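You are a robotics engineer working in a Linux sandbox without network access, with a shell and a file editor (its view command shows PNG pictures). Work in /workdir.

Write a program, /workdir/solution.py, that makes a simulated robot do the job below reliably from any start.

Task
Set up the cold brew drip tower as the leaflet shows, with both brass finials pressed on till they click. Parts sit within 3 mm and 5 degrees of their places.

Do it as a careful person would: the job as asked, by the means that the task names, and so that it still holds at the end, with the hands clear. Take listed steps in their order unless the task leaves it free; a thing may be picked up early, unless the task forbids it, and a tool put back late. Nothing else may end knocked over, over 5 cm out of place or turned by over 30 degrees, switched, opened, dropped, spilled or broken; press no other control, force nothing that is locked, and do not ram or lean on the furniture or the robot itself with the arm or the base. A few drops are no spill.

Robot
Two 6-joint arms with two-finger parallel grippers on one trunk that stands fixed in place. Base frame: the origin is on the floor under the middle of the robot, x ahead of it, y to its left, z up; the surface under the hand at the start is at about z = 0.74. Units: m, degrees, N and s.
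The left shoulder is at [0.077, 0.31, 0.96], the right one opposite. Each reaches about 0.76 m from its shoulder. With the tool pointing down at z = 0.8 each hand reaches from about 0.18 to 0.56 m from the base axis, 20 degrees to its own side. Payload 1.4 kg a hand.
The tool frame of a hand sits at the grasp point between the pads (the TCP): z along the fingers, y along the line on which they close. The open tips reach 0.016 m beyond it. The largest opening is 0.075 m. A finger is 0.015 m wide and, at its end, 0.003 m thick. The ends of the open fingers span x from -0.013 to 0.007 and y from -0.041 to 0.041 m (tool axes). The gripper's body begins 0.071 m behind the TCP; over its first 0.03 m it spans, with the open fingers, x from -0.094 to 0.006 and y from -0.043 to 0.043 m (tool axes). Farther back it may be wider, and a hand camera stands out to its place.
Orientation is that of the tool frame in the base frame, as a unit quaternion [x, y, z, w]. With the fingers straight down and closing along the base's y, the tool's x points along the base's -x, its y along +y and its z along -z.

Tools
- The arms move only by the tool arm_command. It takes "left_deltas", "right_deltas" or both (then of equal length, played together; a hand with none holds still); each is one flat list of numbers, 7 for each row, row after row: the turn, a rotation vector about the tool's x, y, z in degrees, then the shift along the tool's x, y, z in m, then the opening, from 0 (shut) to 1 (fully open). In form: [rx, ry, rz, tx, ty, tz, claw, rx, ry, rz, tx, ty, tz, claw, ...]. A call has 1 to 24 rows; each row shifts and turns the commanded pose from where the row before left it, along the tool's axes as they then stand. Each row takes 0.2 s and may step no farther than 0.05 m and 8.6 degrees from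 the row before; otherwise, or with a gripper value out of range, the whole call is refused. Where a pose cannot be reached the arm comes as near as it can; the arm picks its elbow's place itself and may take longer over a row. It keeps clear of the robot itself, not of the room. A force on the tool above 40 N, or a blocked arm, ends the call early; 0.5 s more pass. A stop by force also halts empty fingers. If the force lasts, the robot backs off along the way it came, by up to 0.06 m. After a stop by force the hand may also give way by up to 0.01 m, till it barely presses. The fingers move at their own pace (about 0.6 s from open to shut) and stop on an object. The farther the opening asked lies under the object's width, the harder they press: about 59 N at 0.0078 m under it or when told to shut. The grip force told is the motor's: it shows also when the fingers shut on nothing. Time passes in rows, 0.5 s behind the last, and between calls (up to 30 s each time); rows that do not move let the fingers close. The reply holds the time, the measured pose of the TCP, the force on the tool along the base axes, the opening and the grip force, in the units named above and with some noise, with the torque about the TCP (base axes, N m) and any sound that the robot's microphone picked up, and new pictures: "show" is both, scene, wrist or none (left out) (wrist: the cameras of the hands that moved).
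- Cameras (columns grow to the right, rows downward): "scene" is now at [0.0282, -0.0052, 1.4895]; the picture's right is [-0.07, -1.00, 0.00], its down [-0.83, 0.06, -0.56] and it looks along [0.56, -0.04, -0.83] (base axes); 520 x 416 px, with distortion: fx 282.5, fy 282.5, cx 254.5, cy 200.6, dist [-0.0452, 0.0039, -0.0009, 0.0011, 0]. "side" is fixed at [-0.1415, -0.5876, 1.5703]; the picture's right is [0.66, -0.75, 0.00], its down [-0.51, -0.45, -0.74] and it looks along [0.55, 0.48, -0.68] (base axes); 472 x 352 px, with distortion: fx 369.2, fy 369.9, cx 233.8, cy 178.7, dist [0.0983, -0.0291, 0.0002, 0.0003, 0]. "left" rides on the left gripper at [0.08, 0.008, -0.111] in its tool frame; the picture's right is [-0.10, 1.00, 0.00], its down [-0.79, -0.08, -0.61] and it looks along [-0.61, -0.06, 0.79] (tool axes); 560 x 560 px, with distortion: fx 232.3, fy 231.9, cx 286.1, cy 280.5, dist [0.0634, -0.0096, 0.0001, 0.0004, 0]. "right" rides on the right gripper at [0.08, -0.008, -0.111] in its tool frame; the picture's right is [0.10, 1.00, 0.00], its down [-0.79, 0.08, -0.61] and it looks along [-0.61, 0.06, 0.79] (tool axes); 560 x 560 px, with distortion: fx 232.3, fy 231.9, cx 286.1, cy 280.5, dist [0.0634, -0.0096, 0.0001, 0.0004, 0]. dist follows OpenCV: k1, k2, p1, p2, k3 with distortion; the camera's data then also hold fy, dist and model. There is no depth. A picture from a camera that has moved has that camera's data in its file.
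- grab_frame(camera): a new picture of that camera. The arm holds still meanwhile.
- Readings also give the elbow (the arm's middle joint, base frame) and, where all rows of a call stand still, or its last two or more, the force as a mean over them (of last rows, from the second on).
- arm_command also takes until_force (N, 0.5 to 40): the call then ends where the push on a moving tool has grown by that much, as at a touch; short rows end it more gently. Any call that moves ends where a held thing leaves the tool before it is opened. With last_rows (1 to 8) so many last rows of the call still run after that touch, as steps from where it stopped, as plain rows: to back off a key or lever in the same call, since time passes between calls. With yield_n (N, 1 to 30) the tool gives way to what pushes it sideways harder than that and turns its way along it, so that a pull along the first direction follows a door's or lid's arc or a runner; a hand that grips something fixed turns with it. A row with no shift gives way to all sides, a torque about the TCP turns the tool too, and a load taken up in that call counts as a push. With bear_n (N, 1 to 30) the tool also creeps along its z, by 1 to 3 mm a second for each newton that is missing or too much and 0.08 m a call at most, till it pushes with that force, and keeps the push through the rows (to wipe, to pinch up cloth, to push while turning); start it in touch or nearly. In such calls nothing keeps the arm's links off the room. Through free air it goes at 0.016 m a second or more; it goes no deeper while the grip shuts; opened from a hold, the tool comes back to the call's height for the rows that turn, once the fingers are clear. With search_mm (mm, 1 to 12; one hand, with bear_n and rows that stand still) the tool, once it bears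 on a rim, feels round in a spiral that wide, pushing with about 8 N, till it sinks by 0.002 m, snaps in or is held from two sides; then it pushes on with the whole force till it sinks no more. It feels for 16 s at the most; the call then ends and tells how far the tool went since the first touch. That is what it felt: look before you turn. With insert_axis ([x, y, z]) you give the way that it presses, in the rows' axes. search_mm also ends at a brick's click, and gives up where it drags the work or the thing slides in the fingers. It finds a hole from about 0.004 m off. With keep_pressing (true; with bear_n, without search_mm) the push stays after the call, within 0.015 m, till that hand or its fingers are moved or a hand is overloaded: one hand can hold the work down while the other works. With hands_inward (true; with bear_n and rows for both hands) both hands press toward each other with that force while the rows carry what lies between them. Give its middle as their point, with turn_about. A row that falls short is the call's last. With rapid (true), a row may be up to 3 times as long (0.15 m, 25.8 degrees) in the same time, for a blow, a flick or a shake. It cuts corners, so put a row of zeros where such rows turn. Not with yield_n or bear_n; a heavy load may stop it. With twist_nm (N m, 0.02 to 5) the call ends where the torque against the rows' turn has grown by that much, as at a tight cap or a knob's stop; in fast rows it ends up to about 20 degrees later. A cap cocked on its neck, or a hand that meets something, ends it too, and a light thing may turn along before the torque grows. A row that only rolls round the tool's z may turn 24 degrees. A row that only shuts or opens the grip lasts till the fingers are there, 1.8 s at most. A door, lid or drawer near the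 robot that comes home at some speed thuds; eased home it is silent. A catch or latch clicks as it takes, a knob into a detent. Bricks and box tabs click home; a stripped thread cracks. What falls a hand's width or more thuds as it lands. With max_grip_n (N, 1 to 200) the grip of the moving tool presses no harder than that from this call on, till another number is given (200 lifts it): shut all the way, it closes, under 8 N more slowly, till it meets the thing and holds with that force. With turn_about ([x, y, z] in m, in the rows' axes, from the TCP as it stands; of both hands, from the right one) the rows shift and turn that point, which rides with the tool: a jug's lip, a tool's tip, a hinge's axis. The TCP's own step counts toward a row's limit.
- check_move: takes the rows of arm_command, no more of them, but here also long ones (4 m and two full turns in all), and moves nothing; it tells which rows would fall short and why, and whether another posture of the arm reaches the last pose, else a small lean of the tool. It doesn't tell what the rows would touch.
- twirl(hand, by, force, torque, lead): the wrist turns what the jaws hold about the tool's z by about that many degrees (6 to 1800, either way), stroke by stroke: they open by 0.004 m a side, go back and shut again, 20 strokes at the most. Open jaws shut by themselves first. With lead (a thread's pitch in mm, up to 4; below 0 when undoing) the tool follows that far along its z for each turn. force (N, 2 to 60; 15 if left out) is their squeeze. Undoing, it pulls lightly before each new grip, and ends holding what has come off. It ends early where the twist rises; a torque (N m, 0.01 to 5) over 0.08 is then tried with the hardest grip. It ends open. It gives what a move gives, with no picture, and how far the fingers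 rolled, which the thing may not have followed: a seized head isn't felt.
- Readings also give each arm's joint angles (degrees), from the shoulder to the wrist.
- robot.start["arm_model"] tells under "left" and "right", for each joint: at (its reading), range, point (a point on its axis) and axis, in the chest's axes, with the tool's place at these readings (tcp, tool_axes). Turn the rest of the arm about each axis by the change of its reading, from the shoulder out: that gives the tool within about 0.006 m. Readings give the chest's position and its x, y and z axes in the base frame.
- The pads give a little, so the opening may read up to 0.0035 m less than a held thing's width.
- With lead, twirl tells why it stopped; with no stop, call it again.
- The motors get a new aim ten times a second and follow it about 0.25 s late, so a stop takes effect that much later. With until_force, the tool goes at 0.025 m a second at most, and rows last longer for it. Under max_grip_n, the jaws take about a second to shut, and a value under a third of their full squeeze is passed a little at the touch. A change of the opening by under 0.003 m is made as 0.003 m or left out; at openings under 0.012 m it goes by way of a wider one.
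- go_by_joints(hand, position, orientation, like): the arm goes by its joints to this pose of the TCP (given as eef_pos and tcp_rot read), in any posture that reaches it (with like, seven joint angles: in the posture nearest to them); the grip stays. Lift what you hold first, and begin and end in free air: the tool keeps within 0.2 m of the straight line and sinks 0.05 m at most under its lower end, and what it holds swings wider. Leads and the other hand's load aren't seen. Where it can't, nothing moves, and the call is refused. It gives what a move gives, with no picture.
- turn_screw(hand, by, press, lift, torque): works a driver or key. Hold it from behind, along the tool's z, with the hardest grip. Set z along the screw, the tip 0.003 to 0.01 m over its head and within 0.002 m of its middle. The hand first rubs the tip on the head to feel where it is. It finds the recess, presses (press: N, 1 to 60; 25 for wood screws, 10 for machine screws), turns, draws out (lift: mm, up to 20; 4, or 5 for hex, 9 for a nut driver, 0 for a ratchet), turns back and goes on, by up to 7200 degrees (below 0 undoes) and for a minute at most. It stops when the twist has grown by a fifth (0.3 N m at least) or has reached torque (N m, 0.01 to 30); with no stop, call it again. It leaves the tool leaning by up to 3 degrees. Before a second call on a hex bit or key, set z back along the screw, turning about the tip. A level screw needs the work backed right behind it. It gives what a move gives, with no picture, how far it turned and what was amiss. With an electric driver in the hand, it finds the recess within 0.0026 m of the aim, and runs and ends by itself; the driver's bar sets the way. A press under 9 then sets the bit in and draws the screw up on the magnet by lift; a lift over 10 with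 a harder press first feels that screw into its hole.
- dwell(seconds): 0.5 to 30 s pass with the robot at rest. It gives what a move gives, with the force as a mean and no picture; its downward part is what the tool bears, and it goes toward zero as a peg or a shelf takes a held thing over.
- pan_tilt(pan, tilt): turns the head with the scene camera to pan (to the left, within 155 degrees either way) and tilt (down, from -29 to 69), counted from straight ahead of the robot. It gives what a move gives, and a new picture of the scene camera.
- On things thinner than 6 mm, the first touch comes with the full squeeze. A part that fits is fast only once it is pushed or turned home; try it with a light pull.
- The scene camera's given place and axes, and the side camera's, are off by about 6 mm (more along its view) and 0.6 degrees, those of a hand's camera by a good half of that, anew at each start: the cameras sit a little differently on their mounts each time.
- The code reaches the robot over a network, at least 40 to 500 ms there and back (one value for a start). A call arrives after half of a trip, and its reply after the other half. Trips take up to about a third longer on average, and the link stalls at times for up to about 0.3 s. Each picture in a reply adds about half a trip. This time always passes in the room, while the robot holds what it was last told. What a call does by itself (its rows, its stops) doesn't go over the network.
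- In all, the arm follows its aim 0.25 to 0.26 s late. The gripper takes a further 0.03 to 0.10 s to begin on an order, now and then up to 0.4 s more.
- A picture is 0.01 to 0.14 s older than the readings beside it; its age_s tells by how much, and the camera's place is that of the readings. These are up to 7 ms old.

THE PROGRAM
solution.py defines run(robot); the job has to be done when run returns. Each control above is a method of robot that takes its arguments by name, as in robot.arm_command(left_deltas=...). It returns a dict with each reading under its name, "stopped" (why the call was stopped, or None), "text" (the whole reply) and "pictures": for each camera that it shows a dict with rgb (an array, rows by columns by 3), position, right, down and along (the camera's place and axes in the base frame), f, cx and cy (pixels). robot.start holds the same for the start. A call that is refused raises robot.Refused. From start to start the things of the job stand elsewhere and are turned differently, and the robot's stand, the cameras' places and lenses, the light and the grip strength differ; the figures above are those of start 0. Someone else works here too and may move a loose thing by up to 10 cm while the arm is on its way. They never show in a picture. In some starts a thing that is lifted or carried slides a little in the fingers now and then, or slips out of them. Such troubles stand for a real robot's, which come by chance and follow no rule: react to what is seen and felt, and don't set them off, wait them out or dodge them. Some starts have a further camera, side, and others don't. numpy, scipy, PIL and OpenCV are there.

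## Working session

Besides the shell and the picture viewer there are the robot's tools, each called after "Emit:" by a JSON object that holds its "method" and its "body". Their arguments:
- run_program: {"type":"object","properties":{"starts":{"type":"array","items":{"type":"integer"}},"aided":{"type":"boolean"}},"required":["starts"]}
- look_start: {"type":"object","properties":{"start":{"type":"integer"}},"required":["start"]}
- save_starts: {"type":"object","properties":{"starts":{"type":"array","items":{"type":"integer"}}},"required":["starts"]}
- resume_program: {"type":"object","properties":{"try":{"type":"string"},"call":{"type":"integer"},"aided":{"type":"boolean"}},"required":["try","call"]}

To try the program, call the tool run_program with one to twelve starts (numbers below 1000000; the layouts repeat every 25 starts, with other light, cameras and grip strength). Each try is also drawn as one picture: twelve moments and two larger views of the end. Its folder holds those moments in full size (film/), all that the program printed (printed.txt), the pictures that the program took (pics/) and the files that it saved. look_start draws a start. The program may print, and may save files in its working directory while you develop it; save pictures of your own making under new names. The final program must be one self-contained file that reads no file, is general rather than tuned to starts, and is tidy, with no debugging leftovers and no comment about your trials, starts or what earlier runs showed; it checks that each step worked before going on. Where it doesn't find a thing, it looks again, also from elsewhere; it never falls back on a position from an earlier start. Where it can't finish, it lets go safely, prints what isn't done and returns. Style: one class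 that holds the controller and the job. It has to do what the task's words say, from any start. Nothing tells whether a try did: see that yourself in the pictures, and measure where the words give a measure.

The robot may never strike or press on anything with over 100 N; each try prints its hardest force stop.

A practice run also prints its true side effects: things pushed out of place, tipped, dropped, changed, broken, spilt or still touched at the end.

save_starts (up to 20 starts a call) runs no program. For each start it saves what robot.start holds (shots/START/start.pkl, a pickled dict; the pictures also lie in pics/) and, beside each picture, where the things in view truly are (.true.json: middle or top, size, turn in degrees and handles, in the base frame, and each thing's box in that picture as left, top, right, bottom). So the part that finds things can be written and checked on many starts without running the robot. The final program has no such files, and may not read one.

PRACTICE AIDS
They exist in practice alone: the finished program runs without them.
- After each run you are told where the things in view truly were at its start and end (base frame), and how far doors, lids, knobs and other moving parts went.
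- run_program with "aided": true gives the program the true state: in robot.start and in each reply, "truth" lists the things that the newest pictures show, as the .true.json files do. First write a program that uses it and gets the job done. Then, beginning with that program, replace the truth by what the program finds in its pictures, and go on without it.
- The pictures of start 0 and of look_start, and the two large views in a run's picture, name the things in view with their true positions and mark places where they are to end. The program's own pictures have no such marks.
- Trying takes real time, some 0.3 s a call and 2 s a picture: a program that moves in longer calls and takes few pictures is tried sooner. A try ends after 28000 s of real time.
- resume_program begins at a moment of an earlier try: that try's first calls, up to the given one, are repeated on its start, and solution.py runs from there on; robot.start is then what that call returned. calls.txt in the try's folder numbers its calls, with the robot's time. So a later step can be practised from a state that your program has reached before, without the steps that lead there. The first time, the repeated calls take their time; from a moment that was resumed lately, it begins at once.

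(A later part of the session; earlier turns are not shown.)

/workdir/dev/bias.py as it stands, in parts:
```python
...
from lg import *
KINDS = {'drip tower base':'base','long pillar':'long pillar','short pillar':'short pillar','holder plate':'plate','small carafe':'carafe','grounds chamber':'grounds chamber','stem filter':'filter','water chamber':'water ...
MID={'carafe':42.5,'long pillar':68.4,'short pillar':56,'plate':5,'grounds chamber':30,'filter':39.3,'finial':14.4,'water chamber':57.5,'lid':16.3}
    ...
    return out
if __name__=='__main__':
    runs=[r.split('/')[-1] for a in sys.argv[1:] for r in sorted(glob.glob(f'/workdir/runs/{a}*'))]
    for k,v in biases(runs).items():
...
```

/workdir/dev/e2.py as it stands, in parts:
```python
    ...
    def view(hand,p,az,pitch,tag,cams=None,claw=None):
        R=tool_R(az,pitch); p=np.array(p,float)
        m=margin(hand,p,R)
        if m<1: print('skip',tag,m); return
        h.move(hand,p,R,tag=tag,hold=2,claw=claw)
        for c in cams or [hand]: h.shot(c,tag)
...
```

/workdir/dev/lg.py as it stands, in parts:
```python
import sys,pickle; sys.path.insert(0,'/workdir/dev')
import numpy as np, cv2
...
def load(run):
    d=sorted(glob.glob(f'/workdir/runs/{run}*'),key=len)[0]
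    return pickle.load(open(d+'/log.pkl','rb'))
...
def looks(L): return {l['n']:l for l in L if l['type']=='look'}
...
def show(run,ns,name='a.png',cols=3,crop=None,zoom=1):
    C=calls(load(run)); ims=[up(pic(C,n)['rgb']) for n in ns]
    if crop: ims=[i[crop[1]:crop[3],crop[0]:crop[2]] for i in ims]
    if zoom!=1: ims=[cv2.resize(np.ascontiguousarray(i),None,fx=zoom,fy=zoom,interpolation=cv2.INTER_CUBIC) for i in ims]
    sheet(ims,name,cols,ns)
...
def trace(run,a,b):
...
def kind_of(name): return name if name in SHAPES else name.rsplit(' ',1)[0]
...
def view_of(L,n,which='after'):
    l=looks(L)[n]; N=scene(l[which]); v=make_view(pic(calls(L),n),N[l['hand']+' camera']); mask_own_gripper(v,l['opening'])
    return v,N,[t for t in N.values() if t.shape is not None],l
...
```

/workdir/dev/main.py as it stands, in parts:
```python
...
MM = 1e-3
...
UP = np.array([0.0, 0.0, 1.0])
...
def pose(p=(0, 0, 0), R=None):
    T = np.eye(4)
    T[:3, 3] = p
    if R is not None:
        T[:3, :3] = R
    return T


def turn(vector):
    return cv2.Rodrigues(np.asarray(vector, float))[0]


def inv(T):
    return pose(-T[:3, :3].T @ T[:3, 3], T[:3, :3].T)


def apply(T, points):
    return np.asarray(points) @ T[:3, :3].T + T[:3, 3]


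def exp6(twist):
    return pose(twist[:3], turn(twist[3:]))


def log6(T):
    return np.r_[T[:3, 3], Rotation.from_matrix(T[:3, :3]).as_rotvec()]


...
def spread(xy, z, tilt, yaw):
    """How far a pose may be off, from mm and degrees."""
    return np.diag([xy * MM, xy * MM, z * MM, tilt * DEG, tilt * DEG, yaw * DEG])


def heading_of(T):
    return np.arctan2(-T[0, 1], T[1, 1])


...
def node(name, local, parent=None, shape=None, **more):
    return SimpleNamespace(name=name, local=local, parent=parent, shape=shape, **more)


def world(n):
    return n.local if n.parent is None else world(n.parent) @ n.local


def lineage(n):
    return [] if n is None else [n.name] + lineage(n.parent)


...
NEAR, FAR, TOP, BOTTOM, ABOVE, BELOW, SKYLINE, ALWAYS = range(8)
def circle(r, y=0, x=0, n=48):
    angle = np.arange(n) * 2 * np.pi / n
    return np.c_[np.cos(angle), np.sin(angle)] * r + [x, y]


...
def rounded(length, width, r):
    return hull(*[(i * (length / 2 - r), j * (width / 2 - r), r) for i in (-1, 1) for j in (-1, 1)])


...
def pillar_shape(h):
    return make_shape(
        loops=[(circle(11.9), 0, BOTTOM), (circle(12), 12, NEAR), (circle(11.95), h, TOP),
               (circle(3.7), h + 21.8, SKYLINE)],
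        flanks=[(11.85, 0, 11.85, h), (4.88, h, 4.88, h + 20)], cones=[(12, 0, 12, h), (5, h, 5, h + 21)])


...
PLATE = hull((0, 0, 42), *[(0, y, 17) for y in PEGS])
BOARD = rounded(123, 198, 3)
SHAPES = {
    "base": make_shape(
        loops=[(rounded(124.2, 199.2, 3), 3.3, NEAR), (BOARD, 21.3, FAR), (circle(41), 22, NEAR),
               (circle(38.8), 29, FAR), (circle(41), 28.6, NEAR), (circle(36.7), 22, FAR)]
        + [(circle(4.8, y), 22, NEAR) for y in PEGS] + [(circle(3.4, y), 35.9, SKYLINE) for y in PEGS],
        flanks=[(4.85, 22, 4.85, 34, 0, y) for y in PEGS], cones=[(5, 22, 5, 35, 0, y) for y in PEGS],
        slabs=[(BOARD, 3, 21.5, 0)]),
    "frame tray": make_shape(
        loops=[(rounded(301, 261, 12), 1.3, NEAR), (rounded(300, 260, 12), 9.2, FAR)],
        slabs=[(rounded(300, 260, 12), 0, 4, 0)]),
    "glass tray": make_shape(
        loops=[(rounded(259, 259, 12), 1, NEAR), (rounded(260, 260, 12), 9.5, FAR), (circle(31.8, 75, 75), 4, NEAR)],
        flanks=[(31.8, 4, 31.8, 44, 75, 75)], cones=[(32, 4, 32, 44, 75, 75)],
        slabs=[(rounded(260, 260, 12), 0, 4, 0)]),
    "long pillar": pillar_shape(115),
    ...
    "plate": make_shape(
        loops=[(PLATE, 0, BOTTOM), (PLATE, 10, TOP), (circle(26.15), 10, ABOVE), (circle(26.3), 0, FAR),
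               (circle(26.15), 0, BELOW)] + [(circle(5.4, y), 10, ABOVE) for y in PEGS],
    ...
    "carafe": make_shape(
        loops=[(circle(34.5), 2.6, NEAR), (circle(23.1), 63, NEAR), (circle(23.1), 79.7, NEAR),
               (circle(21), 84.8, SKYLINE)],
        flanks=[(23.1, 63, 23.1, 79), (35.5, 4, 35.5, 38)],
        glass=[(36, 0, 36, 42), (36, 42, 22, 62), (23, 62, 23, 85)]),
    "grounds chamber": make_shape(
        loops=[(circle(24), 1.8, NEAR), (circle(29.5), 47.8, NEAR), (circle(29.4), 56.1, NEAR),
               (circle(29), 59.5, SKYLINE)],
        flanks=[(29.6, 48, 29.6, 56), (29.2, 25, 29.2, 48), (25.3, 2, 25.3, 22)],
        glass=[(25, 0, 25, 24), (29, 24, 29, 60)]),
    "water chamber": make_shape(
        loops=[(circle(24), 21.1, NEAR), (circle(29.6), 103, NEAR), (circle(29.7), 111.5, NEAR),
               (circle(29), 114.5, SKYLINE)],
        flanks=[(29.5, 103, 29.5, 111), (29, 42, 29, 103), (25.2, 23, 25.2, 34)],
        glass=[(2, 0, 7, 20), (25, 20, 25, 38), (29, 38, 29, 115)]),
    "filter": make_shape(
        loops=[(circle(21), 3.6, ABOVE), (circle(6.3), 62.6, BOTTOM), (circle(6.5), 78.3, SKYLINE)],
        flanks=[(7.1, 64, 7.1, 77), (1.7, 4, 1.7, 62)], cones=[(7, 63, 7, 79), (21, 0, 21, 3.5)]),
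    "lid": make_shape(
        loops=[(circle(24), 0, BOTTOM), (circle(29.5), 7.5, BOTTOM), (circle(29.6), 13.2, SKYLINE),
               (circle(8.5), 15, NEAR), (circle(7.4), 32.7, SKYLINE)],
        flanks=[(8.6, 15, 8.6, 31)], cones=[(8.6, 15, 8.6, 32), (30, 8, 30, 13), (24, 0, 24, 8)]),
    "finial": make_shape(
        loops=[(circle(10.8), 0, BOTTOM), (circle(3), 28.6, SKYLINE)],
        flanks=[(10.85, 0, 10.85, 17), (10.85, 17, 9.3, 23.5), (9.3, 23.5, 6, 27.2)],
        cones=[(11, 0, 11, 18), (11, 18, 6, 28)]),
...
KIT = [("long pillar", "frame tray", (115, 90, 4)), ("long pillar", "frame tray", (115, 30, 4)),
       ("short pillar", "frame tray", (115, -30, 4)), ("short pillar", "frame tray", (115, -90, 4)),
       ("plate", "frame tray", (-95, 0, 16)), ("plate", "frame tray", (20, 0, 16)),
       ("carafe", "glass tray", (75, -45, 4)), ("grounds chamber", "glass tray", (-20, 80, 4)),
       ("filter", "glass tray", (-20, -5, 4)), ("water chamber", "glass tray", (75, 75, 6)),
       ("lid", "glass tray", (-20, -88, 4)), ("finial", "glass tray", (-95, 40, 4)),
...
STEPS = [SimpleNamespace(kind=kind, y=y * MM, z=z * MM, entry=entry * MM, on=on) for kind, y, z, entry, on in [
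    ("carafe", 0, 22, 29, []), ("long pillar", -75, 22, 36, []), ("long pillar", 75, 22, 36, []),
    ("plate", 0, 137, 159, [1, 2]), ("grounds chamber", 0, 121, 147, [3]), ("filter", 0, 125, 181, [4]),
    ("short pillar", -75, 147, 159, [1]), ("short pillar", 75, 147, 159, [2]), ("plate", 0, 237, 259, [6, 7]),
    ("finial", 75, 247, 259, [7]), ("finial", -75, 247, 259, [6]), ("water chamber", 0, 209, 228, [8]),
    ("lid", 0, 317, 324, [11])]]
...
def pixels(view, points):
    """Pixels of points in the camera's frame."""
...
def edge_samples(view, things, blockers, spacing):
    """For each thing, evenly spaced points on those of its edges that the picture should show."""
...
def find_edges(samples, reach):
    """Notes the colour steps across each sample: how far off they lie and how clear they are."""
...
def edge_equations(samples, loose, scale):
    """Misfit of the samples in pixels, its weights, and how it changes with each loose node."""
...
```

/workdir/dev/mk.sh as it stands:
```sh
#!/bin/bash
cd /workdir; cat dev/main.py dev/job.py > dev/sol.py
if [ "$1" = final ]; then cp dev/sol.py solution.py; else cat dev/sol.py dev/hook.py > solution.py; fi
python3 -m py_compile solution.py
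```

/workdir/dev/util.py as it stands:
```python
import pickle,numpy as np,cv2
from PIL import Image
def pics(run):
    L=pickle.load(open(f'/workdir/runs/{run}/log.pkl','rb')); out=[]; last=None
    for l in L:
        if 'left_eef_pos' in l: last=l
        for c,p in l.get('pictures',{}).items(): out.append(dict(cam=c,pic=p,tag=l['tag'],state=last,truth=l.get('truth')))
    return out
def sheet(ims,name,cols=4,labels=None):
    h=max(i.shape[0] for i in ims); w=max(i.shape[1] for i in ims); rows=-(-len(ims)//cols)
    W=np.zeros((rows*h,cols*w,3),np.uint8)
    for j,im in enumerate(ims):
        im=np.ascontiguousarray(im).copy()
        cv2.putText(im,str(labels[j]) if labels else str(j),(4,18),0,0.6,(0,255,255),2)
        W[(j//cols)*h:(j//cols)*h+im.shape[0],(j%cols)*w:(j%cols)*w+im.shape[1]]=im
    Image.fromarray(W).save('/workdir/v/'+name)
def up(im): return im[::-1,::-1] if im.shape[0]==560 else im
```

```bash
cd /workdir; cat > dev/cal6.py <<'E'
import sys,copy,time; sys.path.insert(0,'/workdir/dev')
from lg import *
from bias import KINDS
MID={'carafe':42.5,'long pillar':68.5,'short pillar':56,'plate':5,'grounds chamber':30,'filter':39.5,'finial':14.5,'water chamber':57.5,'lid':16.5,'base':18,'glass tray':22,'frame tray':8.5}
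PROBES={}; NAMES=[]
for k,sh in SHAPES.items():
    key=np.c_[sh.points[:,2],sh.seen,sh.length]; cut=np.r_[0,np.flatnonzero((np.abs(np.diff(key,axis=0)).sum(1)>1e-12)|(np.linalg.norm(np.diff(sh.points,axis=0),axis=1)>0.004))+1,len(key)]
    PROBES[k]=[]
    for a,b in zip(cut,cut[1:]):
        p=copy.copy(sh); p.points,p.along,p.length,p.seen=sh.points[a:b],sh.along[a:b],sh.length[a:b],sh.seen[a:b]; p.flanks=[]
        c=p.points.mean(0); p.c=None; p.id=len(NAMES); NAMES.append(f'{k}: loop r {np.linalg.norm((p.points-c)[:,:2],axis=1).mean()/MM:.2f} z {c[2]/MM:.2f} seen {"NEAR FAR TOP BOTTOM ABOVE BELOW SKY".split()[int(p.seen[0])]}'); PROBES[k].append(p)
    for f in sh.flanks:
        p=copy.copy(sh); p.points,p.along,p.length,p.seen=sh.points[:0],sh.along[:0],sh.length[:0],sh.seen[:0]; p.flanks=[f]; p.c=f[4:6]
        p.id=len(NAMES); NAMES.append(f'{k}: flank {np.round(f[:4]/MM,2).tolist()}'); PROBES[k].append(p)
NP=2*len(NAMES)
def prepare(L,n):
    v,N,things,l=view_of(L,n); hand=l['hand']; tr=l['truth']
    loose=[(N[hand],spread(3,3,1,1),N[hand].local)]
    for t in things:
        k=kind_of(t.name); c=apply(world(t),[0,0,MID[k]*MM]); cand=[x for x in tr if KINDS.get(x['name'])==k]
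        t.true=None
        if cand:
            x=min(cand,key=lambda x:np.linalg.norm(x['centre']-c))
            if np.linalg.norm(x['centre']-c)<0.015: t.true=x
        if t.parent is None: loose.append((t,spread(5,0,0,1),t.local))
        elif t.parent.name==hand: loose.append((t,spread(3,3,1,1),t.local))
        elif 'tray' in t.parent.name:
            kk=KIT[int(t.name.rsplit(' ',1)[1])]; t.local=pose(np.array(kk[2])*MM); loose.append((t,spread(0.15,0.03,0.02,0.05),t.local))
        else:
            st=min(STEPS,key=lambda s:abs(s.z-t.local[2,3])+(s.kind!=k)); t.local=pose([*t.local[:2,3],st.z],turn(UP*heading_of(t.local))); loose.append((t,spread(2,0.3,0.4,0.5),t.local))
            if t.true is None or t.true['tilt']>2: return None
    G=[]
    for t in things:
        if t.true is None: continue
        full=t.shape
        for p in PROBES[kind_of(t.name)]:
            t.shape=p
            for s in edge_samples(v,[t],things,3.0):
                find_edges(s,4); s.id=p.id; s.p0=s.points.copy()
                s.out=np.c_[s.along[:,1],-s.along[:,0],0*s.along[:,0]] if p.c is None else np.c_[s.points[:,:2]-p.c,0*s.along[:,0]]
                s.out/=np.linalg.norm(s.out,axis=1)[:,None]; s.isloop=p.c is None
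                keep=np.argsort(-s.clarity,axis=1)[:,:3]; s.offsets=np.take_along_axis(s.offsets,keep,1); s.clarity=np.take_along_axis(s.clarity,keep,1); G.append(s)
        t.shape=full
    v.image=v.free=None
    return SimpleNamespace(G=G,loose=loose,things=things,hand=hand)
def system(c,D,scale,stat):
    m=6*len(c.loose); H=np.zeros((m+NP,m+NP)); H[:m,:m]=np.eye(m); g=np.zeros(m+NP)
    g[:m]=-np.concatenate([np.linalg.inv(lw+1e-8*np.eye(6))@log6(inv(e)@n.local) for n,lw,e in c.loose])
    for s in c.G:
        s.points=s.p0+s.out*D[2*s.id]+UP*D[2*s.id+1]
        T=world(s.thing); probe=node('probe',np.eye(4),s.thing); 
        r,w,cols,J=edge_equations(s,c.loose,scale)
        cam=world(s.view.camera); seen=apply(inv(cam)@T,s.points); uv=pixels(s.view,seen); R=(inv(cam)@T)[:3,:3]
        Jp=np.stack([np.sum((pixels(s.view,seen+1e-5*d@R.T)-uv)*s.normal,1)/1e-5 for d in (s.out,np.tile(UP*s.isloop,(len(uv),1)))],1)*MM
        J=np.c_[J,Jp]; cols=cols+[m+2*s.id,m+2*s.id+1]; w=w*0.3
        H[np.ix_(cols,cols)]+=J.T@(J*w[:,None]); g[cols]+=J.T@(w*r); stat[s.id]+=[len(r),s.match.sum(),np.sum(s.match*r*r)]
    for t in c.things:
        if t.true is None or (t.parent is not None and 'tray' in t.parent.name): continue
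        at=apply(world(t),[0,0,MID[kind_of(t.name)]*MM]); r=(np.array(t.true['centre'])-at)/0.0004
        if t.parent is None or t.parent.name!=c.hand: r[2]=0
        J=np.zeros((3,m))
        for k,(n,lw,_) in enumerate(c.loose):
            if n.name in lineage(t):
                T=world(n); J[:,6*k:6*k+6]=np.c_[T[:3,:3],np.cross(at-T[:3,3],np.eye(3))@T[:3,:3]]@lw/0.0004
        if t.parent is None or t.parent.name!=c.hand: J[2]=0
        H[:m,:m]+=J.T@J; g[:m]+=J.T@r
    A=np.linalg.inv(H[:m,:m]); B=H[:m,m:]; c.back=(A@g[:m],A@B)
    return H[m:,m:]-B.T@A@B, g[m:]-B.T@A@g[:m]
if __name__=='__main__':
    runs=[r.split('/')[-1] for a in sys.argv[1:] for r in sorted(glob.glob(f'/workdir/runs/{a}*'))]; cases=[]; t0=time.time()
    for run in runs:
        L=load(run)
        for j,(n,l) in enumerate(looks(L).items()):
            c=prepare(L,n) if j%2==0 or 'chamber' in str(l['part']) else None
            if c: cases.append(c)
        del L
    print(len(cases),time.time()-t0); D=np.zeros(NP)
    for scale in (1.5,1.2,1.0,0.9,0.8,0.8,0.8):
        H=np.eye(NP)/0.5**2*10; g=-D/MM/0.5**2*10; stat=np.zeros((len(NAMES),3))
        for c in cases:
            h,b=system(c,D,scale,stat); H+=h; g+=b
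        d=np.linalg.solve(H,g); D+=d*MM
        for c in cases:
            for (n,lw,_),ch in zip(c.loose,(c.back[0]-c.back[1]@d).reshape(-1,6)): n.local=n.local@exp6(lw@ch)
    sd=np.sqrt(np.diag(np.linalg.inv(H)))
    for i,nm in enumerate(NAMES): print(f'{nm:58s} dr {D[2*i]/MM:5.2f} ({sd[2*i]:.2f}) dz {D[2*i+1]/MM:5.2f} ({sd[2*i+1]:.2f}) m {stat[i,1]/max(stat[i,0],1):.2f}')
E
time python3 dev/cal6.py 012
```

```text
240 13.626319646835327
base: loop r 91.46 z 3.30 seen NEAR                        dr -0.38 (0.04) dz -0.58 (0.07) m 0.58
base: loop r 90.76 z 21.30 seen FAR                        dr  0.43 (0.04) dz -0.52 (0.05) m 0.84
base: loop r 40.94 z 22.00 seen NEAR                       dr -0.11 (0.04) dz -0.22 (0.06) m 0.81
base: loop r 38.74 z 29.00 seen FAR                        dr -0.20 (0.04) dz -0.04 (0.13) m 0.92
base: loop r 40.94 z 28.60 seen NEAR                       dr  0.01 (0.03) dz  0.08 (0.05) m 0.90
base: loop r 36.65 z 22.00 seen FAR                        dr  0.05 (0.05) dz  0.05 (0.14) m 0.85
base: loop r 4.79 z 22.00 seen NEAR                        dr  0.00 (0.08) dz -0.03 (0.12) m 0.86
base: loop r 4.79 z 22.00 seen NEAR                        dr  0.04 (0.11) dz -0.07 (0.13) m 0.86
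base: loop r 3.40 z 35.90 seen SKY                         dr  0.06 (0.09) dz  0.07 (0.12) m 0.88
base: loop r 3.40 z 35.90 seen SKY                         dr  0.04 (0.13) dz  0.03 (0.14) m 0.67
base: flank [4.85, 22.0, 4.85, 34.0]                       dr -0.01 (0.04) dz  0.00 (0.16) m 0.89
base: flank [4.85, 22.0, 4.85, 34.0]                       dr -0.06 (0.08) dz  0.00 (0.16) m 0.79
frame tray: loop r 160.31 z 1.30 seen NEAR                 dr -1.42 (0.07) dz -0.92 (0.08) m 0.60
frame tray: loop r 159.74 z 9.20 seen FAR                  dr  0.05 (0.04) dz -0.11 (0.05) m 0.78
glass tray: loop r 147.88 z 1.00 seen NEAR                 dr -0.44 (0.06) dz -0.19 (0.07) m 0.84
glass tray: loop r 148.46 z 9.50 seen FAR                  dr -0.08 (0.05) dz  0.35 (0.05) m 0.93
glass tray: loop r 31.75 z 4.00 seen NEAR                  dr -0.01 (0.06) dz -0.16 (0.08) m 0.85
glass tray: flank [31.8, 4.0, 31.8, 44.0]                  dr -0.03 (0.03) dz  0.00 (0.16) m 0.78
long pillar: loop r 11.88 z 0.00 seen BOTTOM               dr -0.12 (0.05) dz  0.15 (0.07) m 0.83
long pillar: loop r 11.98 z 12.00 seen NEAR                dr  0.21 (0.05) dz -0.02 (0.07) m 0.66
long pillar: loop r 11.93 z 115.00 seen TOP                dr -0.07 (0.06) dz -0.18 (0.05) m 0.69
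long pillar: loop r 3.70 z 136.80 seen SKY                 dr -0.02 (0.08) dz -0.04 (0.07) m 0.63
long pillar: flank [11.85, 0.0, 11.85, 115.0]              dr  0.02 (0.01) dz  0.00 (0.16) m 0.80
long pillar: flank [4.88, 115.0, 4.88, 135.0]              dr -0.02 (0.02) dz  0.00 (0.16) m 0.79
short pillar: loop r 11.88 z 0.00 seen BOTTOM              dr -0.01 (0.05) dz  0.05 (0.06) m 0.86
short pillar: loop r 11.98 z 12.00 seen NEAR               dr  0.02 (0.05) dz  0.05 (0.06) m 0.78
short pillar: loop r 11.93 z 90.00 seen TOP                dr -0.06 (0.05) dz -0.11 (0.04) m 0.77
short pillar: loop r 3.70 z 111.80 seen SKY                dr -0.15 (0.12) dz -0.26 (0.07) m 0.81
short pillar: flank [11.85, 0.0, 11.85, 90.0]              dr -0.05 (0.01) dz  0.00 (0.16) m 0.92
short pillar: flank [4.88, 90.0, 4.88, 110.0]              dr -0.05 (0.02) dz  0.00 (0.16) m 0.94
plate: loop r 61.39 z 0.00 seen BOTTOM                     dr -0.13 (0.02) dz -0.02 (0.04) m 0.77
plate: loop r 61.39 z 10.00 seen TOP                       dr -0.04 (0.01) dz -0.04 (0.03) m 0.82
plate: loop r 26.11 z 10.00 seen ABOVE                     dr -0.01 (0.02) dz -0.04 (0.04) m 0.82
plate: loop r 26.26 z 0.00 seen FAR                        dr -0.11 (0.04) dz  0.17 (0.05) m 0.80
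plate: loop r 26.11 z 0.00 seen BELOW                      dr  0.13 (0.13) dz -0.17 (0.06) m 0.69
plate: loop r 5.39 z 10.00 seen ABOVE                      dr  0.01 (0.03) dz -0.02 (0.04) m 0.87
plate: loop r 5.39 z 10.00 seen ABOVE                      dr -0.11 (0.06) dz -0.01 (0.06) m 0.81
carafe: loop r 34.45 z 2.60 seen NEAR                      dr  1.53 (0.04) dz  1.39 (0.06) m 0.61
carafe: loop r 23.07 z 63.00 seen NEAR                     dr  0.02 (0.03) dz -0.11 (0.05) m 0.89
carafe: loop r 23.07 z 79.70 seen NEAR                     dr  0.08 (0.04) dz  0.04 (0.05) m 0.83
carafe: loop r 20.97 z 84.80 seen SKY                      dr -0.20 (0.05) dz  0.48 (0.05) m 0.61
carafe: flank [23.1, 63.0, 23.1, 79.0]                     dr  0.13 (0.02) dz  0.00 (0.16) m 0.79
carafe: flank [35.5, 4.0, 35.5, 38.0]                      dr  0.40 (0.02) dz  0.00 (0.16) m 0.62
grounds chamber: loop r 23.97 z 1.80 seen NEAR             dr  0.58 (0.07) dz  0.53 (0.08) m 0.38
grounds chamber: loop r 29.46 z 47.80 seen NEAR            dr  0.14 (0.04) dz  0.02 (0.04) m 0.88
grounds chamber: loop r 29.36 z 56.10 seen NEAR            dr  0.11 (0.04) dz  0.44 (0.04) m 0.85
grounds chamber: loop r 28.96 z 59.50 seen SKY             dr  0.44 (0.04) dz -0.03 (0.05) m 0.63
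grounds chamber: flank [29.6, 48.0, 29.6, 56.0]            dr  0.04 (0.03) dz  0.00 (0.16) m 0.69
grounds chamber: flank [29.2, 25.0, 29.2, 48.0]            dr  0.08 (0.02) dz  0.00 (0.16) m 0.57
grounds chamber: flank [25.3, 2.0, 25.3, 22.0]             dr  0.23 (0.04) dz  0.00 (0.16) m 0.52
water chamber: loop r 23.97 z 21.10 seen NEAR              dr -0.11 (0.11) dz -0.26 (0.11) m 0.56
water chamber: loop r 29.56 z 103.00 seen NEAR             dr -0.17 (0.07) dz -0.15 (0.04) m 0.91
water chamber: loop r 29.66 z 111.50 seen NEAR             dr -0.39 (0.07) dz  0.12 (0.04) m 0.88
water chamber: loop r 28.96 z 114.50 seen SKY              dr -0.26 (0.08) dz  0.14 (0.05) m 0.64
water chamber: flank [29.5, 103.0, 29.5, 111.0]            dr  0.04 (0.06) dz  0.00 (0.16) m 0.79
water chamber: flank [29.0, 42.0, 29.0, 103.0]             dr -0.23 (0.02) dz  0.00 (0.16) m 0.51
water chamber: flank [25.2, 23.0, 25.2, 34.0]              dr  0.03 (0.07) dz  0.00 (0.16) m 0.47
filter: loop r 20.97 z 3.60 seen ABOVE                     dr  0.13 (0.03) dz  0.20 (0.05) m 0.91
filter: loop r 6.29 z 62.60 seen BOTTOM                    dr  0.01 (0.06) dz -0.33 (0.07) m 0.84
filter: loop r 6.49 z 78.30 seen SKY                       dr  0.02 (0.06) dz  0.09 (0.08) m 0.70
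filter: flank [7.1, 64.0, 7.1, 77.0]                       dr  0.24 (0.02) dz  0.00 (0.16) m 0.86
filter: flank [1.7, 4.0, 1.7, 62.0]                        dr  0.13 (0.02) dz  0.00 (0.16) m 0.74
lid: loop r 23.97 z 0.00 seen BOTTOM                       dr -0.21 (0.10) dz -0.05 (0.08) m 0.66
lid: loop r 29.46 z 7.50 seen BOTTOM                       dr  0.06 (0.08) dz  0.00 (0.08) m 0.67
lid: loop r 29.56 z 13.20 seen SKY                         dr  0.10 (0.06) dz  0.08 (0.08) m 0.66
lid: loop r 8.49 z 15.00 seen NEAR                         dr  0.14 (0.12) dz -0.23 (0.10) m 0.87
lid: loop r 7.39 z 32.70 seen SKY                          dr -0.13 (0.08) dz -0.04 (0.09) m 0.78
lid: flank [8.6, 15.0, 8.6, 31.0]                          dr  0.16 (0.05) dz  0.00 (0.16) m 0.81
finial: loop r 10.78 z 0.00 seen BOTTOM                    dr  0.14 (0.04) dz -0.01 (0.06) m 0.81
finial: loop r 3.00 z 28.60 seen SKY                       dr  0.37 (0.08) dz  0.09 (0.08) m 0.51
finial: flank [10.85, 0.0, 10.85, 17.0]                    dr -0.00 (0.02) dz  0.00 (0.16) m 0.80
finial: flank [10.85, 17.0, 9.3, 23.5]                     dr  0.38 (0.03) dz  0.00 (0.16) m 0.57
finial: flank [9.3, 23.5, 6.0, 27.2]                       dr  0.22 (0.06) dz  0.00 (0.16) m 0.74
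real	0m42.311s
user	1m10.444s
sys	0m0.236s
```

```bash
cd /workdir; python3 - <<'E'
import re
s=open('dev/main.py').read()
def rep(a,b):
    global s
    assert s.count(a)==1,(a,s.count(a)); s=s.replace(a,b)
rep("(rounded(124.2, 199.2, 3), 3.3, NEAR), (BOARD, 21.3, FAR), (circle(41), 22, NEAR),\n               (circle(38.8), 29, FAR), (circle(41), 28.6, NEAR), (circle(36.7), 22, FAR)]",
    "(rounded(123.4, 198.4, 3), 2.7, NEAR), (rounded(123.9, 198.9, 3), 20.8, FAR), (circle(40.9), 21.8, NEAR),\n               (circle(38.6), 29, FAR), (circle(41), 28.7, NEAR), (circle(36.7), 22, FAR)]")
rep("slabs=[(BOARD, 3, 21.5, 0)]","slabs=[(rounded(123, 198, 3), 3, 21, 0)]")
rep("BOARD = rounded(123, 198, 3)\n","")
rep("(rounded(301, 261, 12), 1.3, NEAR), (rounded(300, 260, 12), 9.2, FAR)","(rounded(298.2, 258.2, 12), 0.4, NEAR), (rounded(300, 260, 12), 9.1, FAR)")
rep("(rounded(259, 259, 12), 1, NEAR), (rounded(260, 260, 12), 9.5, FAR), (circle(31.8, 75, 75), 4, NEAR)]","(rounded(258.1, 258.1, 12), 0.8, NEAR), (rounded(260, 260, 12), 9.8, FAR),\n               (circle(31.8, 75, 75), 3.9, NEAR)]")
rep("slabs=[(rounded(300, 260, 12), 0, 4, 0)]","slabs=[(rounded(298, 258, 12), 0, 4, 0)]")
rep("slabs=[(rounded(260, 260, 12), 0, 4, 0)]","slabs=[(rounded(258, 258, 12), 0, 4, 0)]")
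rep("""[(circle(11.9), 0, BOTTOM), (circle(12), 12, NEAR), (circle(11.95), h, TOP),
               (circle(3.7), h + 21.8, SKYLINE)]""","""[(circle(11.85), 0.1, BOTTOM), (circle(12.1), 12, NEAR), (circle(11.9), h - 0.15, TOP),
               (circle(3.6), h + 21.65, SKYLINE)]""")
rep("(circle(26.3), 0, FAR)","(circle(26.2), 0.15, FAR)")
rep("""(circle(34.5), 2.6, NEAR), (circle(23.1), 63, NEAR), (circle(23.1), 79.7, NEAR),
               (circle(21), 84.8, SKYLINE)],
        flanks=[(23.1, 63, 23.1, 79), (35.5, 4, 35.5, 38)]""","""(circle(36), 4, NEAR), (circle(23.1), 62.9, NEAR), (circle(23.2), 79.75, NEAR),
               (circle(20.8), 85.3, SKYLINE)],
        flanks=[(23.2, 63, 23.2, 79), (35.9, 4, 35.9, 38)]""")
rep("""(circle(24), 1.8, NEAR), (circle(29.5), 47.8, NEAR), (circle(29.4), 56.1, NEAR),
               (circle(29), 59.5, SKYLINE)],
        flanks=[(29.6, 48, 29.6, 56), (29.2, 25, 29.2, 48), (25.3, 2, 25.3, 22)]""","""(circle(24.6), 2.3, NEAR), (circle(29), 26, NEAR), (circle(29.6), 47.8, NEAR),
               (circle(29.5), 56.5, NEAR), (circle(29.3), 59.5, SKYLINE)],
        flanks=[(29.6, 48, 29.6, 56), (29.2, 27, 29.2, 48), (25.5, 3, 25.5, 22)]""")
rep("""(circle(24), 21.1, NEAR), (circle(29.6), 103, NEAR), (circle(29.7), 111.5, NEAR),
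               (circle(29), 114.5, SKYLINE)]""","""(circle(24), 20.9, NEAR), (circle(29), 38, NEAR), (circle(29.6), 102.8, NEAR),
               (circle(29.5), 111.5, NEAR), (circle(29.1), 114.5, SKYLINE)]""")
rep("""(circle(21), 3.6, ABOVE), (circle(6.3), 62.6, BOTTOM), (circle(6.5), 78.3, SKYLINE)],
        flanks=[(7.1, 64, 7.1, 77), (1.7, 4, 1.7, 62)]""","""(circle(21.1), 3.8, ABOVE), (circle(6.3), 62.3, BOTTOM), (circle(6.5), 78.4, SKYLINE)],
        flanks=[(7.35, 64, 7.35, 77), (1.85, 4, 1.85, 62)]""")
rep("""(circle(24), 0, BOTTOM), (circle(29.5), 7.5, BOTTOM), (circle(29.6), 13.2, SKYLINE),
               (circle(8.5), 15, NEAR), (circle(7.4), 32.7, SKYLINE)],
        flanks=[(8.6, 15, 8.6, 31)]""","""(circle(23.8), 0, BOTTOM), (circle(29.6), 7.5, BOTTOM), (circle(29.7), 13.3, SKYLINE),
               (circle(8.6), 14.8, NEAR), (circle(7.3), 32.7, SKYLINE)],
        flanks=[(8.75, 15, 8.75, 31)]""")
rep("""(circle(10.8), 0, BOTTOM), (circle(3), 28.6, SKYLINE)],
        flanks=[(10.85, 0, 10.85, 17), (10.85, 17, 9.3, 23.5), (9.3, 23.5, 6, 27.2)]""","""(circle(10.9), 0, BOTTOM), (circle(3.4), 28.7, SKYLINE)],
        flanks=[(10.85, 0, 10.85, 17), (11.1, 17, 9.7, 23.5), (9.6, 23.5, 6.2, 27.2)]""")
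open('dev/main.py','w').write(s)
E
dev/mk.sh; python3 dev/cal6.py 012 | awk '{ok=0; for(i=1;i<=NF;i++) if(($i=="dr"||$i=="dz") && ($(i+1)>0.12||$(i+1)<-0.12)) ok=1; if(ok||/chamber/) print}'
```

```text
base: loop r 90.99 z 2.70 seen NEAR                        dr -0.10 (0.04) dz -0.28 (0.07) m 0.58
frame tray: loop r 158.70 z 0.40 seen NEAR                 dr -0.69 (0.07) dz -0.66 (0.08) m 0.62
glass tray: loop r 148.46 z 9.80 seen FAR                  dr -0.13 (0.05) dz  0.12 (0.05) m 0.93
plate: loop r 26.11 z 0.00 seen BELOW                      dr  0.13 (0.13) dz -0.17 (0.06) m 0.69
carafe: loop r 35.95 z 4.00 seen NEAR                      dr  0.75 (0.04) dz  0.65 (0.06) m 0.66
grounds chamber: loop r 24.56 z 2.30 seen NEAR             dr  0.32 (0.07) dz  0.49 (0.07) m 0.40
grounds chamber: loop r 28.96 z 26.00 seen NEAR            dr  0.33 (0.05) dz -0.27 (0.06) m 0.46
grounds chamber: loop r 29.56 z 47.80 seen NEAR            dr  0.07 (0.04) dz  0.06 (0.04) m 0.88
grounds chamber: loop r 29.46 z 56.50 seen NEAR            dr  0.07 (0.04) dz  0.09 (0.04) m 0.85
grounds chamber: loop r 29.26 z 59.50 seen SKY             dr  0.20 (0.04) dz  0.04 (0.05) m 0.63
grounds chamber: flank [29.6, 48.0, 29.6, 56.0]            dr  0.06 (0.03) dz  0.00 (0.16) m 0.69
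grounds chamber: flank [29.2, 27.0, 29.2, 48.0]            dr  0.12 (0.02) dz  0.00 (0.16) m 0.59
grounds chamber: flank [25.5, 3.0, 25.5, 22.0]             dr  0.05 (0.04) dz  0.00 (0.16) m 0.51
water chamber: loop r 23.97 z 20.90 seen NEAR              dr -0.29 (0.10) dz -0.07 (0.10) m 0.57
water chamber: loop r 28.96 z 38.00 seen NEAR              dr  0.02 (0.07) dz -0.30 (0.07) m 0.31
water chamber: loop r 29.56 z 102.80 seen NEAR             dr -0.12 (0.07) dz  0.06 (0.04) m 0.90
water chamber: loop r 29.46 z 111.50 seen NEAR             dr -0.14 (0.07) dz  0.12 (0.04) m 0.87
water chamber: loop r 29.06 z 114.50 seen SKY              dr -0.21 (0.08) dz  0.14 (0.05) m 0.64
water chamber: flank [29.5, 103.0, 29.5, 111.0]            dr  0.03 (0.06) dz  0.00 (0.16) m 0.79
water chamber: flank [29.0, 42.0, 29.0, 103.0]             dr -0.27 (0.02) dz  0.00 (0.16) m 0.51
water chamber: flank [25.2, 23.0, 25.2, 34.0]              dr  0.01 (0.07) dz  0.00 (0.16) m 0.47
filter: loop r 6.49 z 78.40 seen SKY                       dr -0.16 (0.05) dz  0.13 (0.07) m 0.75
lid: loop r 23.77 z 0.00 seen BOTTOM                       dr -0.14 (0.10) dz -0.11 (0.08) m 0.67
finial: loop r 3.40 z 28.70 seen SKY                       dr  0.52 (0.07) dz -0.08 (0.07) m 0.55
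finial: flank [11.1, 17.0, 9.7, 23.5]                      dr  0.14 (0.03) dz  0.00 (0.16) m 0.59
```

```bash
cd /workdir; python3 - <<'E'
s=open('dev/main.py').read()
def rep(a,b):
    global s
    assert s.count(a)==1,(a,s.count(a)); s=s.replace(a,b)
rep("""(circle(24.6), 2.3, NEAR), (circle(29), 26, NEAR), (circle(29.6), 47.8, NEAR),
               (circle(29.5), 56.5, NEAR), (circle(29.3), 59.5, SKYLINE)]""","""(circle(24.8), 2.6, NEAR), (circle(29.65), 47.85, NEAR), (circle(29.55), 56.6, NEAR),
               (circle(29.4), 59.5, SKYLINE)]""")
rep("""(circle(24), 20.9, NEAR), (circle(29), 38, NEAR), (circle(29.6), 102.8, NEAR),
               (circle(29.5), 111.5, NEAR), (circle(29.1), 114.5, SKYLINE)]""","""(circle(23.8), 20.9, NEAR), (circle(29.5), 102.85, NEAR), (circle(29.4), 111.6, NEAR),
               (circle(29), 114.6, SKYLINE)]""")
rep("(29, 42, 29, 103), (25.2","(28.8, 42, 28.8, 103), (25.2")
rep("(circle(36), 4, NEAR)","(circle(36.4), 4.35, NEAR)")
rep("(rounded(298.2, 258.2, 12), 0.4, NEAR)","(rounded(297.4, 257.4, 12), 0, NEAR)")
rep("(circle(3.4), 28.7, SKYLINE)","(circle(3.8), 28.65, SKYLINE)")
rep("slabs=[(rounded(298, 258, 12), 0, 4, 0)]","slabs=[(rounded(297, 257, 12), 0, 4, 0)]")
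open('dev/main.py','w').write(s)
E
cat > solution.py <<'E'
import numpy as np, pickle
def run(robot):
    def note(tag,r):
        for t in r.get('truth') or []:
            if t['name'] in ('grounds chamber',) or (t['name']=='holder plate' and t['centre'][2]>0.8):
                print(tag,t['name'][:6],np.round(t['centre'],3),t['tilt'],end=' | ')
        print(r['clock'],r.get('right_eef_pos'),r.get('right_force'),r.get('right_opening'),r['right_grip_force'])
    for g in (20,8,3,1):
        note(f'g{g}',robot.arm_command(right_deltas=[0,0,0,0,0,0,0],max_grip_n=g,show='wrist'))
    note('open',robot.arm_command(right_deltas=[0,0,0,0,0,0,0.84]*2,show='wrist'))
    note('open',robot.arm_command(right_deltas=[0,0,0,0,0,0,1]*2,show='wrist'))
E
```

```text
(no output)
```

Emit:
{"method": "resume_program", "body": {"try": "012_start3", "call": 122, "aided": true}}

```text
start 3: the program ran to its end; ended at 219 s after 6 calls; force stops 0; side effects: none; picture: runs/014_start3/film.png
truly, at the start (base frame, m): drip tower base middle [0.468, -0.078, 0.758], turned -89.0 degrees; long pillar middle [0.548, 0.275, 0.812], turned -89.0 degrees; long pillar middle [0.549, 0.215, 0.812], turned -89.0 degrees; holder plate middle [0.34, 0.181, 0.761], turned -89.0 degrees; short pillar middle [0.55, 0.155, 0.8], turned -89.0 degrees; short pillar middle [0.552, 0.095, 0.8], turned -89.0 degrees; holder plate middle [0.455, 0.183, 0.761], turned -89.0 degrees; small carafe middle [0.546, -0.377, 0.786], turned -83.0 degrees; grounds chamber middle [0.438, -0.264, 0.774], turned -83.0 degrees; stem filter middle [0.447, -0.348, 0.783], turned -83.0 degrees; water chamber middle [0.533, -0.258, 0.803], turned -83.0 degrees; chamber lid middle [0.457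, -0.431, 0.76], turned -83.0 degrees; brass finial middle [0.368, -0.312, 0.758], turned -83.0 degrees; brass finial middle [0.377, -0.392, 0.758], turned -83.0 degrees; tower glass tray middle [0.467, -0.341, 0.762], turned -83.0 degrees; tower frame tray middle [0.435, 0.183, 0.748], turned -89.0 degrees
truly, at the end (base frame, m): drip tower base middle [0.468, -0.078, 0.758], turned -89.0 degrees; long pillar middle [0.469, -0.153, 0.831], turned -133.0 degrees; long pillar middle [0.466, -0.003, 0.831], turned -116.0 degrees; holder plate middle [0.34, 0.181, 0.761], turned -89.0 degrees; short pillar middle [0.55, 0.155, 0.8], turned -89.0 degrees; short pillar middle [0.551, 0.095, 0.8], turned -89.0 degrees; holder plate middle [0.468, -0.078, 0.882], turned -89.0 degrees; small carafe middle [0.468, -0.077, 0.804], turned -46.0 degrees; grounds chamber middle [0.468, -0.077, 0.891], turned -60.0 degrees; stem filter middle [0.447, -0.348, 0.783], turned -83.0 degrees; water chamber middle [0.533, -0.258, 0.803], turned -83.0 degrees; chamber lid middle [0.457, -0.431, 0.76], turned -83.0 degrees; brass finial middle [0.368, -0.312, 0.758], turned -83.0 degrees; brass finial middle [0.377, -0.392, 0.758], turned -83.0 degrees; tower glass tray middle [0.467, -0.341, 0.762], turned -83.0 degrees; tower frame tray middle [0.435, 0.183, 0.748], turned -89.0 degrees
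g20 holder [ 0.472 -0.077  0.883] 0 | g20 ground [ 0.472 -0.077  0.892] 1 | 211.3 [0.4727, -0.0736, 0.9168] [-1.2, -0.1, 1.6] 0.0585 23.0
g8 holder [ 0.472 -0.077  0.883] 0 | g8 ground [ 0.472 -0.076  0.892] 0 | 212.8 [0.4732, -0.0734, 0.9167] [1.3, 1.3, 2.4] 0.0587 11.8
g3 holder [ 0.472 -0.077  0.883] 0 | g3 ground [ 0.472 -0.076  0.892] 0 | 214.3 [0.4728, -0.0725, 0.9168] [-1.9, -1.7, 1.1] 0.0588 6.6
g1 holder [ 0.471 -0.076  0.883] 1 | g1 ground [ 0.472 -0.075  0.892] 1 | 215.8 [0.473, -0.0718, 0.9166] [-2.0, -1.0, 1.3] 0.0588 5.5
open holder [ 0.468 -0.078  0.882] 0 | open ground [ 0.468 -0.077  0.891] 0 | 217.6 [0.4728, -0.0726, 0.9163] [0.5, 0.7, 1.0] 0.0626 0.0
open holder [ 0.468 -0.078  0.882] 0 | open ground [ 0.468 -0.077  0.891] 0 | 219.0 [0.4728, -0.0726, 0.9163] [-0.3, 0.2, -0.3] 0.075 0.0
```

```bash
cd /workdir; for s in 2 22; do grep -v '^ *$' runs/012_start$s/printed.txt | sed -E 's/ cpu [0-9.]+$//; s/ stop None//; s/\[\]//; s/water chamber/wc/' | cut -c1-200 | awk '/PLAN.*wc/{f=1} /PLAN.*lid/{f=0} f' | tail -14; done; python3 -c "
import sys; sys.path.insert(0,'dev')
from lg import *
L=load('012_start2'); ns=sorted(looks(L))[-4:]; print(ns)
trace('012_start2',ns[0]-1,ns[-1])
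show('012_start2',ns,'a.png',cols=2,crop=(130,160,430,460),zoom=2)
"
```

```text
 #288 look r scene 0.77 dhand 1.3 0.1 -0.2 wc 9 m 0.68/179
  #290 t527.5 right {} F [1.3, 0.6, 0.2] open 57.5 grip 54.3 
 #292 look r scene 0.74 dhand -0.9 0.2 -1.1 wc 9 m 0.67/193 slid 1.6 -0.3 -2.7 -0.3 -0.7 0.5
 #295 look r scene 0.81 dhand 1.8 -0.7 -0.5 wc 9 m 0.61/193 slid -0.3 0.9 0.4 0.1 0.2 -0.2 at -1.6 -2.5 257.0 tilt 0.3 1.1 | true mid -0 -2 foot 255 tilt 2
 #297 look r scene 0.79 dhand 0.3 -0.8 -0.3 wc 9 m 0.62/197 slid -0.1 0.3 0.1 0.2 -0.1 -0.3 at 0.5 -2.1 232.2 tilt -0.6 0.2 | true mid 1 -2 foot 232 tilt 0
 #299 look r scene 0.80 dhand 0.8 0.0 0.1 wc 9 m 0.61/194 slid -0.0 0.2 -0.1 0.1 -0.1 -0.1 at 1.8 0.5 234.0 tilt -0.5 0.1 | true mid 1 1 foot 233 tilt 1
 #301 look r scene 0.80 dhand -0.3 -0.1 -0.1 wc 9 m 0.63/194 slid -0.0 -0.0 0.0 0.0 0.0 -0.0 at -1.2 0.9 231.3 tilt 0.4 -0.2 | true mid -1 1 foot 230 tilt 2
 #303 look r scene 0.81 dhand 0.7 0.2 0.2 wc 9 m 0.62/194 slid -0.0 -0.0 0.1 0.0 0.1 -0.0 at 0.8 -0.2 233.9 tilt -0.1 0.0 | true mid 0 0 foot 233 tilt 1
  #304 t553.7 right {'until_force': 15} F [4.3, 2.7, 1.5] open 57.5 grip 54.8 
 #305 look r scene 0.79 dhand -0.6 -0.3 -0.3 wc 9 m 0.62/191 slid -0.7 -0.1 0.5 0.0 -0.3 -0.0 at -0.0 1.1 223.6 tilt -0.1 -0.1 | true mid 0 0 foot 222 tilt 1
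  #306 t556.2 right {'until_force': 15} F [2.2, 1.4, 5.8] open 57.5 grip 55.0 
 #307 look r scene 0.80 dhand -9.9 -1.3 1.1 wc 9 m 0.66/165 slid -0.1 -0.0 0.0 -0.1 -0.2 0.1 at 3.6 4.4 223.8 tilt -4.4 -2.0 | true mid 8 3 foot 222 tilt 2
TROUBLE the wc does not go onto its seat
cpu 46 calls 309
 #284 look r scene 0.81 dhand -0.3 0.3 -0.7 wc 9 m 0.69/187 slid -0.1 -0.1 0.2 0.0 0.1 -0.0 at -2.3 -2.4 257.8 tilt 0.1 0.7 | true mid -1 -1 foot 256 tilt 1
 #286 look r scene 0.79 dhand 0.4 -0.4 0.1 wc 9 m 0.69/187 slid -0.1 -0.0 0.0 -0.1 -0.1 0.1 at 0.2 0.4 232.9 tilt -0.1 -0.2 | true mid 1 1 foot 232 tilt 1
  #287 t485.3 right {'until_force': 15} F [3.9, 3.1, 0.8] open 57.4 grip 58.5 
 #288 look r scene 0.75 dhand 0.5 0.0 -0.4 wc 9 m 0.69/184 slid -0.2 -0.0 -0.0 0.1 -0.3 -0.1 at 0.8 0.5 224.3 tilt -0.3 -0.4 | true mid -0 1 foot 223 tilt 1
  #289 t487.5 right {'until_force': 15} F [1.3, 0.8, 0.3] open 57.4 grip 58.6 
 #290 look r scene 0.73 dhand 0.2 0.0 0.5 wc 9 m 0.72/141 slid -0.3 -0.0 -0.2 -0.2 -0.6 0.3 at 1.3 1.3 211.8 tilt -0.0 -0.6 | true mid -0 1 foot 210 tilt 1
  #291 t488.9 right {'until_force': 15} F [6.1, 3.3, 2.5] open 57.4 grip 58.6 
 #292 look r scene 0.72 dhand -1.5 0.2 -0.4 wc 9 m 0.74/139 slid -0.1 -0.0 -0.2 -0.0 -0.3 0.0 at 2.4 2.2 210.5 tilt -1.2 -0.7 | true mid 2 1 foot 209 tilt 1
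  #293 t490.2 right {'until_force': 15} F [2.5, 1.5, 0.6] open 57.4 grip 58.8 
 #294 look r scene 0.72 dhand 0.7 0.3 0.7 wc 9 m 0.73/139 slid -0.0 -0.0 -0.1 -0.0 -0.2 0.0 at 1.2 1.5 211.1 tilt -0.4 -0.4 | true mid -0 1 foot 209 tilt 2
  #295 t491.6 right {'until_force': 15} F [-1.1, -1.6, -0.4] open 57.4 grip 58.8 
 #296 look r scene 0.73 dhand -0.2 0.3 0.0 wc 9 m 0.71/141 slid -0.0 -0.0 -0.1 -0.0 -0.1 0.0 at 1.3 1.5 211.3 tilt -0.2 -0.3 | true mid -0 1 foot 209 tilt 2
  #297 t493.3 right {} F [-1.4, -1.4, -1.7] open 74.9 grip 0.0 
 #299 look r scene 0.75 dhand 0.1 -0.1 -0.3 wc 9 m 0.70/159 at -0.5 0.1 209.0 tilt 0.2 0.0 | true mid -0 1 foot 209 tilt 0
[301, 303, 305, 307]
300 r {} cmd [-1.1 -0.9 -1.1] got [-1.1 -0.1 -2.6] rot [-0.3  0.1  0.3] F [3.8, 1.4, 0.9] j [34.1, 28.1, 0.0, 66.4, 27.7, 86.8, 1.3]
302 r {} cmd [ 0.3 -0.7  1.7] got [ 0.6 -0.9  2.4] rot [ 0.1 -0.2 -0. ] F [3.5, 1.7, 0.4] j [34.0, 28.0, 0.0, 66.3, 27.7, 86.9, 1.0]
304 r {'until_force': 15} cmd [-0.9  0.  -9.9] got [ -0.9   1.  -10.3] rot [ 0.1  0.1 -0.1] F [4.3, 2.7, 1.5] j [34.2, 27.5, 0.0, 69.3, 25.2, 87.0, 1.0]
306 r {'until_force': 15} cmd [ -0.   -1.1 -14.3] got [ 6.1  1.3 -1.3] rot [ 0.3 -2.8  0. ] F [2.2, 1.4, 5.8] j [34.0, 26.9, 0.0, 72.5, 19.9, 87.1, 1.0]
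```

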